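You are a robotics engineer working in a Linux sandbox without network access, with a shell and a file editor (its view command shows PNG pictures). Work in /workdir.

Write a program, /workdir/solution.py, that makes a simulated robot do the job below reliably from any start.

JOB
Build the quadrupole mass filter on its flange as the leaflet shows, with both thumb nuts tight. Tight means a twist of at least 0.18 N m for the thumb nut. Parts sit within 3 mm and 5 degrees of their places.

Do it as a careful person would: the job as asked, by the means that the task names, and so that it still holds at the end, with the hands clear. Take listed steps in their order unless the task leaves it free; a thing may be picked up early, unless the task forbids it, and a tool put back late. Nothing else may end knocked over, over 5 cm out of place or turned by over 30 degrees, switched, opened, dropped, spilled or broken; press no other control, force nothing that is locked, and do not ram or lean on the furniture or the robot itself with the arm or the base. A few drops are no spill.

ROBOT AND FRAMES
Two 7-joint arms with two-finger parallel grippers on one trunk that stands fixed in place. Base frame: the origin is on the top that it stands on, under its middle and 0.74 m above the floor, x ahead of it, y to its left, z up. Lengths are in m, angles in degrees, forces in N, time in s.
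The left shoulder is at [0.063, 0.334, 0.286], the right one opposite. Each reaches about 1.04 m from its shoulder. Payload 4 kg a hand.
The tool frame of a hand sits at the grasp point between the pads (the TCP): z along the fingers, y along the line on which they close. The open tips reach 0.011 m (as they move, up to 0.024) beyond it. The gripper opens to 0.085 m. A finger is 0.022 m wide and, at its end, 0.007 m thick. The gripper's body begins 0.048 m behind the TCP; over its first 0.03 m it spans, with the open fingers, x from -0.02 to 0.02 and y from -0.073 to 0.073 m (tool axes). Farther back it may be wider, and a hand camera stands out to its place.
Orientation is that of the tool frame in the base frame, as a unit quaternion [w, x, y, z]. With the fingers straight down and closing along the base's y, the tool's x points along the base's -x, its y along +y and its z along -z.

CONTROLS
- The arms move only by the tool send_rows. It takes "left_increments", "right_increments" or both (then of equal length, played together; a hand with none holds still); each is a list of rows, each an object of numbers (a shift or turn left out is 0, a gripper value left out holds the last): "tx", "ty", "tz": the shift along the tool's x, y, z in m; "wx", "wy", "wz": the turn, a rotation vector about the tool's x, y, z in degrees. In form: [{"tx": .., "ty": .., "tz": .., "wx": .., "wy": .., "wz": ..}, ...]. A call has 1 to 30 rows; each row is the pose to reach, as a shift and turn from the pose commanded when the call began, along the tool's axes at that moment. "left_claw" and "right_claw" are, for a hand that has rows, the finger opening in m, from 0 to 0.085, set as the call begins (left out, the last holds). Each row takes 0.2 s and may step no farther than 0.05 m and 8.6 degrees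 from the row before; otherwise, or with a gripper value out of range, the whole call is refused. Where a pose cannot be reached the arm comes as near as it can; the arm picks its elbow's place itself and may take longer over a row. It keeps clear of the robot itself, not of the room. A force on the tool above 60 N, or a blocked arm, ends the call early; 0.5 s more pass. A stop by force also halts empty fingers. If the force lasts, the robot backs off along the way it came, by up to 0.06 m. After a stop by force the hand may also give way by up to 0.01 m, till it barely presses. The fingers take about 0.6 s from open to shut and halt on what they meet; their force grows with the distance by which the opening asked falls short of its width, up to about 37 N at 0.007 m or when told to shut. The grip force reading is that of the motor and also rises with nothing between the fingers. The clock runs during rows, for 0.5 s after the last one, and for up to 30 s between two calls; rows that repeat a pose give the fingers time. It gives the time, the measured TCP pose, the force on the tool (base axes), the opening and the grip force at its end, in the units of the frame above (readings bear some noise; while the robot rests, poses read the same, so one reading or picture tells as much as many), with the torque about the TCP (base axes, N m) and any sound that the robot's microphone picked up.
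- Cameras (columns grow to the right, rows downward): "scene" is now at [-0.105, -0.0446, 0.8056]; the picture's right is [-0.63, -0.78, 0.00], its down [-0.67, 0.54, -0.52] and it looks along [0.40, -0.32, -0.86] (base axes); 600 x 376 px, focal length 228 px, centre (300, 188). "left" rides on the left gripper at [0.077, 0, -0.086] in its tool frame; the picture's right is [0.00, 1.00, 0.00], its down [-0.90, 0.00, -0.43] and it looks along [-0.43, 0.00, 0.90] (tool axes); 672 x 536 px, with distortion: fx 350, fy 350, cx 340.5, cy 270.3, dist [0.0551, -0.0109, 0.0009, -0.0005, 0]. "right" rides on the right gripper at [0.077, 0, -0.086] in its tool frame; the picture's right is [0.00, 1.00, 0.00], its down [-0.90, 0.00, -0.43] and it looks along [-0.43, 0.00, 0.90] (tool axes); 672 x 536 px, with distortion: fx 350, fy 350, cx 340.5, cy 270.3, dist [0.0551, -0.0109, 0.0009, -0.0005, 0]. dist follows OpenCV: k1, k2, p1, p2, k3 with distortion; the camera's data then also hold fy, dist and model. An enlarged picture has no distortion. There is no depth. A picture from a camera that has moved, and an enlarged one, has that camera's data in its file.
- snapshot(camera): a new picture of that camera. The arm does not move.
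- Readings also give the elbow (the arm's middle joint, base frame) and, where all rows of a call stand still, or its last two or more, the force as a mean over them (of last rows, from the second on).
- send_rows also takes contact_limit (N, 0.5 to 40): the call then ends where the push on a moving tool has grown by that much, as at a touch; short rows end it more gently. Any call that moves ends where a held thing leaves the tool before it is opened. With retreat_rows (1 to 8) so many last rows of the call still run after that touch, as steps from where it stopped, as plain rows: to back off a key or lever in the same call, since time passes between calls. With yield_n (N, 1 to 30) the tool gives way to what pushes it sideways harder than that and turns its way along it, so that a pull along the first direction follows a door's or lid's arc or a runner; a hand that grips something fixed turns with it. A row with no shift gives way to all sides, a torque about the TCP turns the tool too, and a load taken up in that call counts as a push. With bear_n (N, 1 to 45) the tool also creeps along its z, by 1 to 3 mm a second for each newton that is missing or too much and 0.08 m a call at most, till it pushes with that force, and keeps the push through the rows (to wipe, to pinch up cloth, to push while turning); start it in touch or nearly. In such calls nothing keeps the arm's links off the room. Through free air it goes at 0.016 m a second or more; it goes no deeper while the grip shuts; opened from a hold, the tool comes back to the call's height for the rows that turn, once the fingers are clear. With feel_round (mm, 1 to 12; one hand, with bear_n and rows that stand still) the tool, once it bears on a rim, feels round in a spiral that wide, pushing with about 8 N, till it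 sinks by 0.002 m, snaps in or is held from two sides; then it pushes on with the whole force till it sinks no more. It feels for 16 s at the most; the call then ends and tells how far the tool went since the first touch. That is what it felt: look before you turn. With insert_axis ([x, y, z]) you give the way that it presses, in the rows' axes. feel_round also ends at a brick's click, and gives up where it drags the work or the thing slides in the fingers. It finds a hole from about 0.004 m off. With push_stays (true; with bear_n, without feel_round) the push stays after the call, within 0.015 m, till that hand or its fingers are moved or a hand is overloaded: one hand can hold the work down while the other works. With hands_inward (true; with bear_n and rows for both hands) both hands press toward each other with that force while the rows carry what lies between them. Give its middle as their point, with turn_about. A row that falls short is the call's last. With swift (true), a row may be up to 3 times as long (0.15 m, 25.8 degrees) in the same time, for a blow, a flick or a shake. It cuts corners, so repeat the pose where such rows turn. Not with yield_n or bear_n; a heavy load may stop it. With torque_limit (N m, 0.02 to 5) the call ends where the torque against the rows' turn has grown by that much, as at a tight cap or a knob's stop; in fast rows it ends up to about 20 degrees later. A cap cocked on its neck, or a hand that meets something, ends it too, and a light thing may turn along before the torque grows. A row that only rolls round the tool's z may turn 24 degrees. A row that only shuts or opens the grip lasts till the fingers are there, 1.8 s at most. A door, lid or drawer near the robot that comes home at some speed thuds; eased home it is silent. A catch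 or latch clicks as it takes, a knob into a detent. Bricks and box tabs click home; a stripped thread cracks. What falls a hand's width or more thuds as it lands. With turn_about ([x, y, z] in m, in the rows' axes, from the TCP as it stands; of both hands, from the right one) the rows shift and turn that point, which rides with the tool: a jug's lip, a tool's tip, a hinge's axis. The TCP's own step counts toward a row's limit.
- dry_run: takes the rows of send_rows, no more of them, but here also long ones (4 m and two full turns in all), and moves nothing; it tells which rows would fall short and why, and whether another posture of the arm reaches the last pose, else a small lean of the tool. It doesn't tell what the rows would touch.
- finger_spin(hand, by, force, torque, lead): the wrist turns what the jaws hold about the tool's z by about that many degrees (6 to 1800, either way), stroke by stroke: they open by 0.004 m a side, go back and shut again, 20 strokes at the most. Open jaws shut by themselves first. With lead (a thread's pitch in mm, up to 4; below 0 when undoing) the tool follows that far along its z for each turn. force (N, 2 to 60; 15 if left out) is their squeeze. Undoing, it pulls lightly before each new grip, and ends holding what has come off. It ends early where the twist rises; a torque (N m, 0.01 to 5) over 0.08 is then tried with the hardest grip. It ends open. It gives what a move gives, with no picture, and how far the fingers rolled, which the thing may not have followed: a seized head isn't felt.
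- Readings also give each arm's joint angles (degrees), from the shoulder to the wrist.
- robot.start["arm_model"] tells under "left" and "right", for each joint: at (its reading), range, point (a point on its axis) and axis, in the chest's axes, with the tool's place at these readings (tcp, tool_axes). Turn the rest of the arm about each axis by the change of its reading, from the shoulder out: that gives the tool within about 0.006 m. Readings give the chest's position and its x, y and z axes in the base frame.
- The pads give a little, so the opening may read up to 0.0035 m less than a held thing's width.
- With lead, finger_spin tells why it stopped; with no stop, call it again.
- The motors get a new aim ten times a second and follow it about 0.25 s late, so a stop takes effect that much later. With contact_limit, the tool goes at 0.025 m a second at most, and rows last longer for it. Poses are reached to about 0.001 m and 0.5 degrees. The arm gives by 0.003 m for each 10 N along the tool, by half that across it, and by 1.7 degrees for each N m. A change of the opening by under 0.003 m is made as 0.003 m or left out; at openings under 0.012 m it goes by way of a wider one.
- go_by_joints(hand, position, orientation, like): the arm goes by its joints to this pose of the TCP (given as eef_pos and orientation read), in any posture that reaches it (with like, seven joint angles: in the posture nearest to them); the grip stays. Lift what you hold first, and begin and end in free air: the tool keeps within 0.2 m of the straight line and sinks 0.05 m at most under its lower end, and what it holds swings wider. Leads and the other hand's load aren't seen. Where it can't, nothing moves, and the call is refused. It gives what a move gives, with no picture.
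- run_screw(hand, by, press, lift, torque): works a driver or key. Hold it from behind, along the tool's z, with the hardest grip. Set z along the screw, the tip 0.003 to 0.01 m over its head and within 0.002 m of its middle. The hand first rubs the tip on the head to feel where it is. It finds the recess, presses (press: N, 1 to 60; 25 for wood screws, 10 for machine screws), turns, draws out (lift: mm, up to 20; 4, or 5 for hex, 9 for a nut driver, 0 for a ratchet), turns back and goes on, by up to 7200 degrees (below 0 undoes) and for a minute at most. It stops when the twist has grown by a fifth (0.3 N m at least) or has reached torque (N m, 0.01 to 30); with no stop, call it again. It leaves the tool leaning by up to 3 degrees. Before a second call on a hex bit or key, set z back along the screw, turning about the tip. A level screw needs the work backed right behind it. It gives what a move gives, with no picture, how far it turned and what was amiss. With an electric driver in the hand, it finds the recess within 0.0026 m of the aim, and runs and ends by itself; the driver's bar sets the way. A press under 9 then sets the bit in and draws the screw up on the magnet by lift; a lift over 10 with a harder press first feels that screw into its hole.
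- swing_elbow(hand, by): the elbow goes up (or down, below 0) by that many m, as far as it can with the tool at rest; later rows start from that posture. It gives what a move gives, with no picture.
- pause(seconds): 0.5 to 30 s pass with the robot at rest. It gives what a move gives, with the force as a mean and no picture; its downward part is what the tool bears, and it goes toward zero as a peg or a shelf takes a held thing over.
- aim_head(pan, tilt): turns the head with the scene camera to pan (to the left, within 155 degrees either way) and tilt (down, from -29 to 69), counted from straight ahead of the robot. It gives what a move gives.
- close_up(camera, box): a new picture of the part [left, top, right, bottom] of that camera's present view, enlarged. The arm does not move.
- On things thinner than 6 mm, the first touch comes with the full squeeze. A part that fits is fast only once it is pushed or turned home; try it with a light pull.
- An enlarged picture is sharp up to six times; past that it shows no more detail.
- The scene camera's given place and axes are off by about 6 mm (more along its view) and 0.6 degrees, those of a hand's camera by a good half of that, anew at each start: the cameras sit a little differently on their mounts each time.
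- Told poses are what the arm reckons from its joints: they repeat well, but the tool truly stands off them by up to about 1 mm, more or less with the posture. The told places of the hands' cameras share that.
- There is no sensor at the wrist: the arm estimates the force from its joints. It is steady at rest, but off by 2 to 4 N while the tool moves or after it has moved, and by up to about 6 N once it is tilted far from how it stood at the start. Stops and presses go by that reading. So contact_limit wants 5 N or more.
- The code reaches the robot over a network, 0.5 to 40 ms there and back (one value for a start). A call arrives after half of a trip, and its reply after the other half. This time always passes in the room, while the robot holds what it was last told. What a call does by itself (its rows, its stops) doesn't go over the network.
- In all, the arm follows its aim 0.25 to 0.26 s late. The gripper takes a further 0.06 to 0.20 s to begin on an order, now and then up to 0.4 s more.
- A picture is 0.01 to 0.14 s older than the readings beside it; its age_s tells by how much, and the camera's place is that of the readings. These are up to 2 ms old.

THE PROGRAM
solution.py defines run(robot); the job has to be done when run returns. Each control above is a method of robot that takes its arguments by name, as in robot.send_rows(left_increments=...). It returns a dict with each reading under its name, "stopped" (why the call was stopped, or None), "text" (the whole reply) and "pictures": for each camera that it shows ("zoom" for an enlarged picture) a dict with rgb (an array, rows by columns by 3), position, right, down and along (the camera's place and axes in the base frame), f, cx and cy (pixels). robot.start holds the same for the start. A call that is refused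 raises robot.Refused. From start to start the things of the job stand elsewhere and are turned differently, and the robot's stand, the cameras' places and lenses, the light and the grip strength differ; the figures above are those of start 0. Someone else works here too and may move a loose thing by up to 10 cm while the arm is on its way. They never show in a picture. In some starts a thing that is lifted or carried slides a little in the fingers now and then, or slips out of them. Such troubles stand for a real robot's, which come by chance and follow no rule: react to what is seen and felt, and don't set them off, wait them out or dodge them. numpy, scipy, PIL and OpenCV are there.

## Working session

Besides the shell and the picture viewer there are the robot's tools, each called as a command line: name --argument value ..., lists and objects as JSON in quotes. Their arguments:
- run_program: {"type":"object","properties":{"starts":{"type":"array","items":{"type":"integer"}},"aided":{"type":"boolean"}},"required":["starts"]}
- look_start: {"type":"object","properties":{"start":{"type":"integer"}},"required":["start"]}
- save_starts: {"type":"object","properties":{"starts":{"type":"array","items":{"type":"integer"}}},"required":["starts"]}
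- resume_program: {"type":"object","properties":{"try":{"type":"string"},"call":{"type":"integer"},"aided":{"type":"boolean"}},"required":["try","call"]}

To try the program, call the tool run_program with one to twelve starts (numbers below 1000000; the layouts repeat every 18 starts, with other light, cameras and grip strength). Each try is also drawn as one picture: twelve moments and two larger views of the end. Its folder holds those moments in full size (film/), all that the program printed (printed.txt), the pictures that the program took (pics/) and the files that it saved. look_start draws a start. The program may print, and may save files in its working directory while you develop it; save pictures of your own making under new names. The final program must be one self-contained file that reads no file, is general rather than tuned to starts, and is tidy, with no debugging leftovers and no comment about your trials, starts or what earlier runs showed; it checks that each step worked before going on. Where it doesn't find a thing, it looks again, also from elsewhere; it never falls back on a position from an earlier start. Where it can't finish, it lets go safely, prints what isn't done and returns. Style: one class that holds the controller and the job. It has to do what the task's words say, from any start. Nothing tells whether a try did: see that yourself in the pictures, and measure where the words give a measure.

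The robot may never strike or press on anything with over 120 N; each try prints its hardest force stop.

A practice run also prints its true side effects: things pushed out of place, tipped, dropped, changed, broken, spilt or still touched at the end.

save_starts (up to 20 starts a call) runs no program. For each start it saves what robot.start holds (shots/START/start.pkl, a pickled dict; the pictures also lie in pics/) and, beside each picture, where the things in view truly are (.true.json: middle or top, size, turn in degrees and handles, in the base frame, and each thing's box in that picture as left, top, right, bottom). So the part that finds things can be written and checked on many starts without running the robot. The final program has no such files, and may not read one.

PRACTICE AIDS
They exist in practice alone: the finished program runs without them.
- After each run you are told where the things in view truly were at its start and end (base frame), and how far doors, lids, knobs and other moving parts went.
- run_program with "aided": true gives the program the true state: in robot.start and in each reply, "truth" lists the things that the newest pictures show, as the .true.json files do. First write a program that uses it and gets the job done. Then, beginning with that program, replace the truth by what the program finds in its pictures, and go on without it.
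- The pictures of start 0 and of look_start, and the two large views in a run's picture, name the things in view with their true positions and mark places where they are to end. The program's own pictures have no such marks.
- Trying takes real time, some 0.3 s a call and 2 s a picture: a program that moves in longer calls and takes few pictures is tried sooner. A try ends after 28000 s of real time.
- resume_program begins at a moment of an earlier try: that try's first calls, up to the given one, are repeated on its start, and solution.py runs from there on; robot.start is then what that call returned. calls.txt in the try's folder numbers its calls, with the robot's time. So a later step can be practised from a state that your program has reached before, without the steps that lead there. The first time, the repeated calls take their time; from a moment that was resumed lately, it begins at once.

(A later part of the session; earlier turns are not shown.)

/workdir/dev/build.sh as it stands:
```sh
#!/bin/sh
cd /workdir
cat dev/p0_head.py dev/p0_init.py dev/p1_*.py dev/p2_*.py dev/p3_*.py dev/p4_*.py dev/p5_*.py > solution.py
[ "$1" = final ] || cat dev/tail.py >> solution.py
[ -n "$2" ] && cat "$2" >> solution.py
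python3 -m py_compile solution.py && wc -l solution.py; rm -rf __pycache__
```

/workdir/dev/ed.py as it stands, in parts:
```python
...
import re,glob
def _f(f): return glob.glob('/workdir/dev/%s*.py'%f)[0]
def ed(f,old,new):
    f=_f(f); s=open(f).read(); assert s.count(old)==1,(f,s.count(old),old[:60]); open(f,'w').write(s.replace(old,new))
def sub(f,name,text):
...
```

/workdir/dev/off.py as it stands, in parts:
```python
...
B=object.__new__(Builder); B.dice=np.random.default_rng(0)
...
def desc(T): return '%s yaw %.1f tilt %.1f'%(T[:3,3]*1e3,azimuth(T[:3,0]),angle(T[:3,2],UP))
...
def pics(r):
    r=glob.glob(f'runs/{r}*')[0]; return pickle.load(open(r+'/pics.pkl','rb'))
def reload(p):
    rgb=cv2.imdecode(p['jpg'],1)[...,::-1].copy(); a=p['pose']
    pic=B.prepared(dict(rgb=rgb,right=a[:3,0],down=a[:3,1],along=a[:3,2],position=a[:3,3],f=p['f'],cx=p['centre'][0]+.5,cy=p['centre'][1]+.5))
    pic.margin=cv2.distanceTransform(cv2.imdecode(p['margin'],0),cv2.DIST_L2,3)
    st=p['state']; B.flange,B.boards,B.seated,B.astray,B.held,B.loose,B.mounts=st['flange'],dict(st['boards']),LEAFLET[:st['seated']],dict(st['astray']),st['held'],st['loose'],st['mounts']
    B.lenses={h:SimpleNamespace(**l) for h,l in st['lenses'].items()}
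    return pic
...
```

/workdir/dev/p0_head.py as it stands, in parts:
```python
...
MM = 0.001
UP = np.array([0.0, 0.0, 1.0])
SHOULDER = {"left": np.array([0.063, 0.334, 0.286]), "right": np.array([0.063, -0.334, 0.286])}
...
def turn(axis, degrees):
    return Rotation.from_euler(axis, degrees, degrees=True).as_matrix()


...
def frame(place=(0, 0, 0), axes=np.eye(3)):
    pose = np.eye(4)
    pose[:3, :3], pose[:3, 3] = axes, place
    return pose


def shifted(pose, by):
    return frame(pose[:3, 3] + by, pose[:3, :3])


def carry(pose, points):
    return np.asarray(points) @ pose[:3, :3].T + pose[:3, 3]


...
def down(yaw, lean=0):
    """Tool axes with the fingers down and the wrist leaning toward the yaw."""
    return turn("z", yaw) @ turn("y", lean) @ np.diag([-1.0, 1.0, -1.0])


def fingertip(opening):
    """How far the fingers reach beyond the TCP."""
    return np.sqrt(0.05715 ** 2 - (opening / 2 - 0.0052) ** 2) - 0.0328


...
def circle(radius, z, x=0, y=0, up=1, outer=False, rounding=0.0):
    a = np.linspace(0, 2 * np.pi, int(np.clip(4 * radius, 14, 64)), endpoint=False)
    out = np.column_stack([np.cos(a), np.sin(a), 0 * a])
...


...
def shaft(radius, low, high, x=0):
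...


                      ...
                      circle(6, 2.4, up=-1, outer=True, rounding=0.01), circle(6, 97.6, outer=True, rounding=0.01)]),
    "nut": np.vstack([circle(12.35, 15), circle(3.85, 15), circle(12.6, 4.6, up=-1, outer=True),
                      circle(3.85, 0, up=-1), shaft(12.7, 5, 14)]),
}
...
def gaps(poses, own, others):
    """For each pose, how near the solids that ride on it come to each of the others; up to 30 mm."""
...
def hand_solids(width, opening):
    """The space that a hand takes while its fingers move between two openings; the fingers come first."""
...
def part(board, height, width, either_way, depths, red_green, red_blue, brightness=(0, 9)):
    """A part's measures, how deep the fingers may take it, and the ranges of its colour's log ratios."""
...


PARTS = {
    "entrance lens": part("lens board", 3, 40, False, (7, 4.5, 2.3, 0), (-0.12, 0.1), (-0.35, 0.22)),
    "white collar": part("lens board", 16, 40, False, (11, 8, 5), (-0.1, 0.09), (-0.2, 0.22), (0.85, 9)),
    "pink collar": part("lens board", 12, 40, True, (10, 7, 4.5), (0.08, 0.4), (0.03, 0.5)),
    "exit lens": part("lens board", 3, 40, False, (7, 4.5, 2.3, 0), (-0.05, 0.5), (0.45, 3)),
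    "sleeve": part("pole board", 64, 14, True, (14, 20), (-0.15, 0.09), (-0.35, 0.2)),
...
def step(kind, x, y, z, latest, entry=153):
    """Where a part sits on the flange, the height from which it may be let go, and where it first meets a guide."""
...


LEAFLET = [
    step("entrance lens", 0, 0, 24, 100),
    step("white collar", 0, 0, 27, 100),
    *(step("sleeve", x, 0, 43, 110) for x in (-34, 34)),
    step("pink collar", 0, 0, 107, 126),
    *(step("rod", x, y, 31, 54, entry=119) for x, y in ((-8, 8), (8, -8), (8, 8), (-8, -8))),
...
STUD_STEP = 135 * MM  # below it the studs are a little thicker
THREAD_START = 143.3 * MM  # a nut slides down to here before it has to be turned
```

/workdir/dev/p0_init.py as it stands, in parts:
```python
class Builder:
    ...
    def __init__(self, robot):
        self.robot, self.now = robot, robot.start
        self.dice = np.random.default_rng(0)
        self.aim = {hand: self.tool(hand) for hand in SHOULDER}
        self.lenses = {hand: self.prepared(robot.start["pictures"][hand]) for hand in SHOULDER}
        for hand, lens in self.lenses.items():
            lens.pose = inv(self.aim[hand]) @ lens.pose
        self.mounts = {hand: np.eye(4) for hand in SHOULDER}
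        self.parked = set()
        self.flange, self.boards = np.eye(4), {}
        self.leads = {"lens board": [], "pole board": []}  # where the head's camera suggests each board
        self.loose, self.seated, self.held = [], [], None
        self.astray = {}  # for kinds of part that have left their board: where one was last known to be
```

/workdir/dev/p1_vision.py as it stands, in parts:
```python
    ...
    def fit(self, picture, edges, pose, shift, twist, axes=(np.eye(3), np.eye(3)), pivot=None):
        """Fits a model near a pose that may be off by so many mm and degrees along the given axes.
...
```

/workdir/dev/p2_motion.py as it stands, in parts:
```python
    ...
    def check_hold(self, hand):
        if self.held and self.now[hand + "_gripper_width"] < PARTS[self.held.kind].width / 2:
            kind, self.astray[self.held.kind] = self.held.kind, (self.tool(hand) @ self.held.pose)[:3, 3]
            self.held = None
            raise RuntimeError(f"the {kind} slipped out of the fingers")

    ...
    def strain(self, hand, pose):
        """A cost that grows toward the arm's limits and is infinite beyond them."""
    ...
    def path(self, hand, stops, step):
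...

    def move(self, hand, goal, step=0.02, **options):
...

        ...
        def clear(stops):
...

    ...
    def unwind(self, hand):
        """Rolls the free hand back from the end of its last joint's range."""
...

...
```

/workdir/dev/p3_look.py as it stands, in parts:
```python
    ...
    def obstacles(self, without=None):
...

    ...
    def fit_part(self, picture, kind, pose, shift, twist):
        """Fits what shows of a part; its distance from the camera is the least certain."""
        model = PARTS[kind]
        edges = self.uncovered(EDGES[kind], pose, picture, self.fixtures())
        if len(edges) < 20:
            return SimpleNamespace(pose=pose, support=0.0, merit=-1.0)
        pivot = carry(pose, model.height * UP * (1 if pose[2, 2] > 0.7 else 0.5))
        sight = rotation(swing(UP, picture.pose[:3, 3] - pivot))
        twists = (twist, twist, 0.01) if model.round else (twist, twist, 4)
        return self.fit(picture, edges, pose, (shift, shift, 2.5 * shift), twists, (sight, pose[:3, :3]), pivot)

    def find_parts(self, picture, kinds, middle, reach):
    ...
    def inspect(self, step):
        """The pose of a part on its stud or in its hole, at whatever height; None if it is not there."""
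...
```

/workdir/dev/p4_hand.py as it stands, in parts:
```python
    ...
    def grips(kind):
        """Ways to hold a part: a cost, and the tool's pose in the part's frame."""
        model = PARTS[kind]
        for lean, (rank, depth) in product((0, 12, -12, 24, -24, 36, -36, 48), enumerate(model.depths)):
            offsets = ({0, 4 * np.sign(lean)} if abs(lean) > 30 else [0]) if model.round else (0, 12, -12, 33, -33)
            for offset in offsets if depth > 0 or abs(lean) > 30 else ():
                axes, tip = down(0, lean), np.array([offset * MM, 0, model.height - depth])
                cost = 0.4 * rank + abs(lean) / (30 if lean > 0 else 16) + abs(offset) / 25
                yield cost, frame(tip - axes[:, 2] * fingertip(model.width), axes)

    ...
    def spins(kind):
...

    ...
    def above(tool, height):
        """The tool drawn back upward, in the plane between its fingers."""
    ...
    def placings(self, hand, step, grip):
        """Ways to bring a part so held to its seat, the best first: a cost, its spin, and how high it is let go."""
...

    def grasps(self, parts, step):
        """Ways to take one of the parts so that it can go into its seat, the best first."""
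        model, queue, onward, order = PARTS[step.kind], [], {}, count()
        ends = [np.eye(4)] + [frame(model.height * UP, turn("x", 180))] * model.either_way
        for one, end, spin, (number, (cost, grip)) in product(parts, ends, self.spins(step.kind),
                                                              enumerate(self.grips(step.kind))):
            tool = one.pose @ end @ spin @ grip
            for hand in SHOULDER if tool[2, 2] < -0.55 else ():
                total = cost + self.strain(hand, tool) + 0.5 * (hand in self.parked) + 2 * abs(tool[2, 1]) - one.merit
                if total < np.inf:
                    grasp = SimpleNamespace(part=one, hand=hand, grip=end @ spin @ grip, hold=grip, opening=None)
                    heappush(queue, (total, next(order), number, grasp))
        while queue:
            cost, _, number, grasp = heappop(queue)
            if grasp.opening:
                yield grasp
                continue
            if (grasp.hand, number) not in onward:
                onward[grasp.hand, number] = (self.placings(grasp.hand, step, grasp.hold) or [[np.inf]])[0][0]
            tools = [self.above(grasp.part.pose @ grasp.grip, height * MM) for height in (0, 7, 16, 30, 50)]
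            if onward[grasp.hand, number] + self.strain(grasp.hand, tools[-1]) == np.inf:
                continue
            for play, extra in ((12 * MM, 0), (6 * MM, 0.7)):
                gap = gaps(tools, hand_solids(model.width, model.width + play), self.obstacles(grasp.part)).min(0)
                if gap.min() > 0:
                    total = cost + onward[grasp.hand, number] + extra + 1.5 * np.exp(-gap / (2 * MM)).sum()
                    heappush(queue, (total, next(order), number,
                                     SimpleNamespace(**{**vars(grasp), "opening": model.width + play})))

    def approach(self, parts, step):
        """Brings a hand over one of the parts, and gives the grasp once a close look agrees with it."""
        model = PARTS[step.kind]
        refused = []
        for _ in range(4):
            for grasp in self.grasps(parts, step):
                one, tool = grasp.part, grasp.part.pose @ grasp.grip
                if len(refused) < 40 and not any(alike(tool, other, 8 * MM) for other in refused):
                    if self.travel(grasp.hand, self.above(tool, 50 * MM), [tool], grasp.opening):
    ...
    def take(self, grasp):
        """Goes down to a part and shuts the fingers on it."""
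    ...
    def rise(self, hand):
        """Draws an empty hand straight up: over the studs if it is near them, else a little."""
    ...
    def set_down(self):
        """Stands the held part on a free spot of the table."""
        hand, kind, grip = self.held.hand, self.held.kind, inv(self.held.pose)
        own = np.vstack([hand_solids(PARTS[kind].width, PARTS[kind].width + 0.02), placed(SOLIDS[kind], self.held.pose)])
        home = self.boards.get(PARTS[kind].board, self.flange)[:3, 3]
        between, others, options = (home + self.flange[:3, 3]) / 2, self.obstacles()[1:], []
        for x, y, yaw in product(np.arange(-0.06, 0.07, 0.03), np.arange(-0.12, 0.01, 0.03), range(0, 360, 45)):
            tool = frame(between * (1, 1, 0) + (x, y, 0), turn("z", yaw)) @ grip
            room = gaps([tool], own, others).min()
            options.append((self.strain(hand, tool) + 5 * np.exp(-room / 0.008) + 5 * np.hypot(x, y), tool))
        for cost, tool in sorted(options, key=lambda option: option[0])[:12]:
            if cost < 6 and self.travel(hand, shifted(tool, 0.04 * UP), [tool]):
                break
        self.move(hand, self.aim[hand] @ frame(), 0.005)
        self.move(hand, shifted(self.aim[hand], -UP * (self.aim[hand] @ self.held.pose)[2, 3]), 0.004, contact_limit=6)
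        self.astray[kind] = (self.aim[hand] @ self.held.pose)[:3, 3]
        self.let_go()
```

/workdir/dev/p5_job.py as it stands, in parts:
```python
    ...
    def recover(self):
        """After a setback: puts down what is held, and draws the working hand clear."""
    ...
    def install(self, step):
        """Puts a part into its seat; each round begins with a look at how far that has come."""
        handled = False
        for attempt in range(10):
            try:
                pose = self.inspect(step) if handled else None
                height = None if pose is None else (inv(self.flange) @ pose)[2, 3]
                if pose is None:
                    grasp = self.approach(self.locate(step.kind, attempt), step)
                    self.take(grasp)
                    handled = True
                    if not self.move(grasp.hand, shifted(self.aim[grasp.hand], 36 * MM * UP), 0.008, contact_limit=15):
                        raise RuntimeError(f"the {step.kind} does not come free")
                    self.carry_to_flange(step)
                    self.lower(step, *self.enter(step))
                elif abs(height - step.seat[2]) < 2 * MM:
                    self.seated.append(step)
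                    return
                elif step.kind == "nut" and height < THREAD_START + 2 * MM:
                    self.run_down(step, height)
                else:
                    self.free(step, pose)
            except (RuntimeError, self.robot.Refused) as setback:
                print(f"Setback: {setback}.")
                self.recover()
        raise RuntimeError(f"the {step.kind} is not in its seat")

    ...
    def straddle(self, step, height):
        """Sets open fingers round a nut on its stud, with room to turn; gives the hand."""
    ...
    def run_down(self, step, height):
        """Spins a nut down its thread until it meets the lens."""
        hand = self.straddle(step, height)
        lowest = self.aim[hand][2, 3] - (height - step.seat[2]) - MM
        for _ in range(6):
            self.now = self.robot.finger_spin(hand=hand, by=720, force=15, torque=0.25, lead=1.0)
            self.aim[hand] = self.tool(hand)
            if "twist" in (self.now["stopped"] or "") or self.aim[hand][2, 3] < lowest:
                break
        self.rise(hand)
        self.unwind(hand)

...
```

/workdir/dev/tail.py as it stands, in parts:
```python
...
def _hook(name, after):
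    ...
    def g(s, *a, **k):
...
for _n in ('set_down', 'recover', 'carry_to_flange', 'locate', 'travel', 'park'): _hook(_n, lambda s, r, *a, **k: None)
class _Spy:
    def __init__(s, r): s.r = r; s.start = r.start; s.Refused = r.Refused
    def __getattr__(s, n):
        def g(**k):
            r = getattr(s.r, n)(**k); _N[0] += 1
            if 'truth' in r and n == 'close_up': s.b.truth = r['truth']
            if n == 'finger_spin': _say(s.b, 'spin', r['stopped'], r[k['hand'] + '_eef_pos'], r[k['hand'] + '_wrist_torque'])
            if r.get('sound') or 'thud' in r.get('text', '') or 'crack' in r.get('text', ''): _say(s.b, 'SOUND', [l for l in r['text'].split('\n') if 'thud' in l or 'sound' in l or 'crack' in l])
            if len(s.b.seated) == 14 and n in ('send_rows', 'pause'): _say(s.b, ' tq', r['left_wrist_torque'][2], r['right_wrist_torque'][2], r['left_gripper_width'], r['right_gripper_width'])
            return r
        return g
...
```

```bash
cd /workdir; cat dev/ed.py; python3 - <<'E'
import sys; sys.path.insert(0,'/workdir/dev'); from ed import *
ed('p0_head','''    "nut": np.vstack([circle(12.35, 15), circle(3.85, 15), circle(12.6, 4.6, up=-1, outer=True),
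                      circle(3.85, 0, up=-1), shaft(12.7, 5, 14)]),''',
'''    "nut": np.vstack([circle(12.4, 15, up=-1, outer=True), circle(12.8, 14.2, outer=True, rounding=0.01),
                      circle(12.8, 5, up=-1, outer=True), circle(3.85, 15), circle(3.85, 0, up=-1), shaft(12.8, 5, 14)]),''')
ed('p3','''        return self.fit(picture, edges, pose, (shift, shift, 2.5 * shift), twists, (sight, pose[:3, :3]), pivot)
''','''        fit = self.fit(picture, edges, pose, (shift, shift, 2.5 * shift), twists, (sight, pose[:3, :3]), pivot)
        to_floor = min((floor - fit.pose[2, 3] for floor in (0, 8 * MM)), key=abs)
        if model.round and fit.pose[2, 2] > 0.99 and abs(to_floor) < 4 * MM:
            fit.pose = shifted(fit.pose, sight[:, 2] * to_floor / sight[2, 2])
        return fit
''')
ed('p4','''            offsets = ({0, 4 * np.sign(lean)} if abs(lean) > 30 else [0]) if model.round else (0, 12, -12, 33, -33)
            for offset in offsets if depth > 0 or abs(lean) > 30 else ():
                axes, tip = down(0, lean), np.array([offset * MM, 0, model.height - depth])
                cost = 0.4 * rank + abs(lean) / (30 if lean > 0 else 16) + abs(offset) / 25
''','''            offsets = (0, 4, -4, 7, -7) if model.round else (0, 12, -12, 33, -33)
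            for offset in offsets if depth > 0 or abs(lean) > 30 else ():
                axes, tip = down(0, lean), np.array([offset * MM, 0, model.height - depth])
                cost = 0.4 * rank + abs(lean) / (30 if lean > 0 else 16) + abs(offset) / (2.5 if model.round else 25)
''')
sub('p4','grasps','''    def grasps(self, parts, step):
        """Ways to take one of the parts so that it can go into its seat, the best first.

        Each way is worked out only when it is the cheapest that is left: first its hand, then its opening.
        """
        model, queue, onward, order = PARTS[step.kind], [], {}, count()

        def offer(cost, **details):
            if cost < np.inf:
                heappush(queue, (cost, next(order), SimpleNamespace(**details)))

        ends = [np.eye(4)] + [frame(model.height * UP, turn("x", 180))] * model.either_way
        for one, end, (cost, hold) in product(parts, ends, self.grips(step.kind)):
            offer(cost - one.merit, part=one, end=end, hold=hold)
        while queue:
            cost, _, grasp = heappop(queue)
            if hasattr(grasp, "opening"):
                yield grasp
            elif hasattr(grasp, "hand"):
                key = grasp.hand, id(grasp.hold)
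                if key not in onward:
                    onward[key] = (self.placings(grasp.hand, step, grasp.hold) or [[np.inf]])[0][0]
                tools = [self.above(grasp.part.pose @ grasp.grip, height * MM) for height in (0, 7, 16, 30, 50)]
                if onward[key] + self.strain(grasp.hand, tools[-1]) < np.inf:
                    for play, extra in ((12 * MM, 0), (6 * MM, 0.7)):
                        own = hand_solids(model.width, model.width + play)
                        gap = gaps(tools, own, self.obstacles(grasp.part)).min(0)
                        tight = 1.5 * np.exp(-gap / (2 * MM)).sum() if gap.min() > 0 else np.inf
                        offer(cost + onward[key] + extra + tight, opening=model.width + play, **vars(grasp))
            else:
                for spin, hand in product(self.spins(step.kind), SHOULDER):
                    grip = grasp.end @ spin @ grasp.hold
                    tool = grasp.part.pose @ grip
                    if tool[2, 2] < -0.55:
                        extra = self.strain(hand, tool) + 0.5 * (hand in self.parked) + 2 * abs(tool[2, 1])
                        offer(cost + extra, hand=hand, grip=grip, **vars(grasp))
''')
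ed('p4','''        self.move(hand, self.aim[hand] @ frame(), 0.005)
''','')
ed('p5','''            if "twist" in (self.now["stopped"] or "") or self.aim[hand][2, 3] < lowest:''','''            if self.now["stopped"] or self.aim[hand][2, 3] < lowest:''')
sub('p5','tighten','''    def wring(self, step):
        """Turns a seated nut on with the hardest grip, and tells whether it is tight.

        It is, once it bears twice the twist that is asked for, or stands still while its corners prise the fingers open.
        """
        hand = self.straddle(step, step.seat[2])
        self.move(hand, self.aim[hand], opening=0)
        slack = self.robot.pause(seconds=0.5)[hand + "_wrist_torque"][2]
        twists, widths, tight = [0.0], [self.now[hand + "_gripper_width"]], False
        while not tight and len(twists) < 22 and self.move(hand, self.aim[hand] @ frame(axes=turn("z", 5))):
            twists.append(self.now[hand + "_wrist_torque"][2] - slack)
            widths.append(self.now[hand + "_gripper_width"])
            prised = widths[-1] > min(widths) + 0.6 * MM and np.ptp(twists) > TIGHT
            tight = prised or min(twists[-2:]) > 2.3 * TIGHT
        self.move(hand, self.aim[hand], opening=PARTS["nut"].width + 10 * MM)
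        self.rise(hand)
        self.unwind(hand)
        return tight

    def tighten(self, step):
        for attempt in range(5):
            try:
                self.inspect(step)
                if attempt:
                    self.run_down(step, step.seat[2] + MM)
                if self.wring(step):
                    return
            except (RuntimeError, self.robot.Refused) as setback:
                print(f"Setback: {setback}.")
                self.recover()
        raise RuntimeError("a thumb nut is not tight")
''')
ed('p0_head','''THREAD_START = 143.3 * MM  # a nut slides down to here before it has to be turned
''','''THREAD_START = 143.3 * MM  # a nut slides down to here before it has to be turned
TIGHT = 0.18  # N m
''')
ed('p5','''                    self.take(grasp)
                    handled = True
''','''                    self.take(grasp)
''')
ed('p5','''        handled = False
        for attempt in range(10):
            try:
                pose = self.inspect(step) if handled else None
''','''        self.released = None
        for attempt in range(12):
            try:
                near = self.released is not None and norm((self.released - self.flange[:3, 3])[:2]) < 0.09
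                pose = self.inspect(step) if near else None
''')
ed('p2','''            kind, self.astray[self.held.kind] = self.held.kind, (self.tool(hand) @ self.held.pose)[:3, 3]
            self.held = None
''','''            kind, self.released = self.held.kind, (self.tool(hand) @ self.held.pose)[:3, 3]
            self.astray[kind], self.held = self.released, None
''')
ed('p4','''        self.held = None
        self.move(hand, self.aim[hand], opening=width + 7 * MM)''','''        self.released, self.held = (self.tool(hand) @ self.held.pose)[:3, 3], None
        self.move(hand, self.aim[hand], opening=width + 7 * MM)''')
ed('p0_init','''        self.astray = {}''','''        self.released = None  # where the present step's part last left the fingers
        self.astray = {}''')
E
sed -i "s/if len(s.b.seated) == 14 and n in ('send_rows', 'pause'): _say(s.b, ' tq'.*/if len(s.b.seated) == 14 and n in ('send_rows', 'pause'): _TQ.extend('%.2f\/%.1f' % (r[h + '_wrist_torque'][2], r[h + '_gripper_width'] * 1e3) for h in SHOULDER if r[h + '_gripper_width'] < .027)/; s/^_LOG = open(\"dev.txt\", \"w\"); /_TQ = []; _LOG = open(\"dev.txt\", \"w\"); /" dev/tail.py
python3 - <<'E'
s=open('/workdir/dev/tail.py').read()
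s=s.replace("class _Spy:","""def _wr(s, r, st):
    m = '%s %s' % (r, ' '.join(_TQ)); _TQ.clear(); return m
_hook('wring', _wr)
class _Spy:""")
open('/workdir/dev/tail.py','w').write(s)
E
cat > /tmp/g.py <<'E'
import sys; sys.path.insert(0,'dev')
from off import *
P=pics('020_start1')
for n,kind in ((91,'spacer'),(92,'spacer'),(89,'spacer'),(102,'exit lens')):
    pic=reload(P[n]); B.parked={'left'}; B.loose=P[n+1]['state']['loose']; st=LEAFLET[len(B.seated)]
    t=time.time(); g=next(B.grasps([o for o in B.loose if o.kind==kind],st),None)
    print(n,st.kind,time.time()-t,g and (g.hand,desc(g.part.pose@g.grip),carry(g.hold,UP*fingertip(.014))*1e3,g.opening))
E
python3 /tmp/g.py; dev/build.sh
```

```text
"""ed(file, old, new): exact single replacement; sub(file, name, text): replaces a whole method."""
import re,glob
def _f(f): return glob.glob('/workdir/dev/%s*.py'%f)[0]
def ed(f,old,new):
    f=_f(f); s=open(f).read(); assert s.count(old)==1,(f,s.count(old),old[:60]); open(f,'w').write(s.replace(old,new))
def sub(f,name,text):
    f=_f(f); s=open(f).read()
    m=re.search(r'(    @staticmethod\n)?    def %s\(.*?(?=\n    @staticmethod|\n    def |\n\n\ndef |\Z)'%name,s,re.S); assert m,name
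    body=text.strip('\n')+'\n' if text.strip() else ''
    tail=s[m.end():]
    if tail.startswith('\n\n\ndef'): body=body.rstrip('\n')
    if not body: tail=tail[1:]
    open(f,'w').write(s[:m.start()]+body+tail)
91 spacer 4.422076940536499 ('right', '[ 801.59 -177.9    37.32] yaw 75.1 tilt 155.8', array([-4.,  0.,  7.]), 0.026000000000000002)
92 spacer 4.112159490585327 ('right', '[ 801.97 -177.73   37.53] yaw 75.1 tilt 155.8', array([-4.,  0.,  7.]), 0.026000000000000002)
89 spacer 0.8377952575683594 ('right', '[ 767.26 -196.71   38.98] yaw -45.1 tilt 167.9', array([0., 0., 7.]), 0.026000000000000002)
102 exit lens 0.11742067337036133 ('right', '[ 174.7  -129.67   37.26] yaw -14.4 tilt 177.1', array([ 0.  ,  0.  , -3.42]), 0.052000000000000005)
1311 solution.py
```

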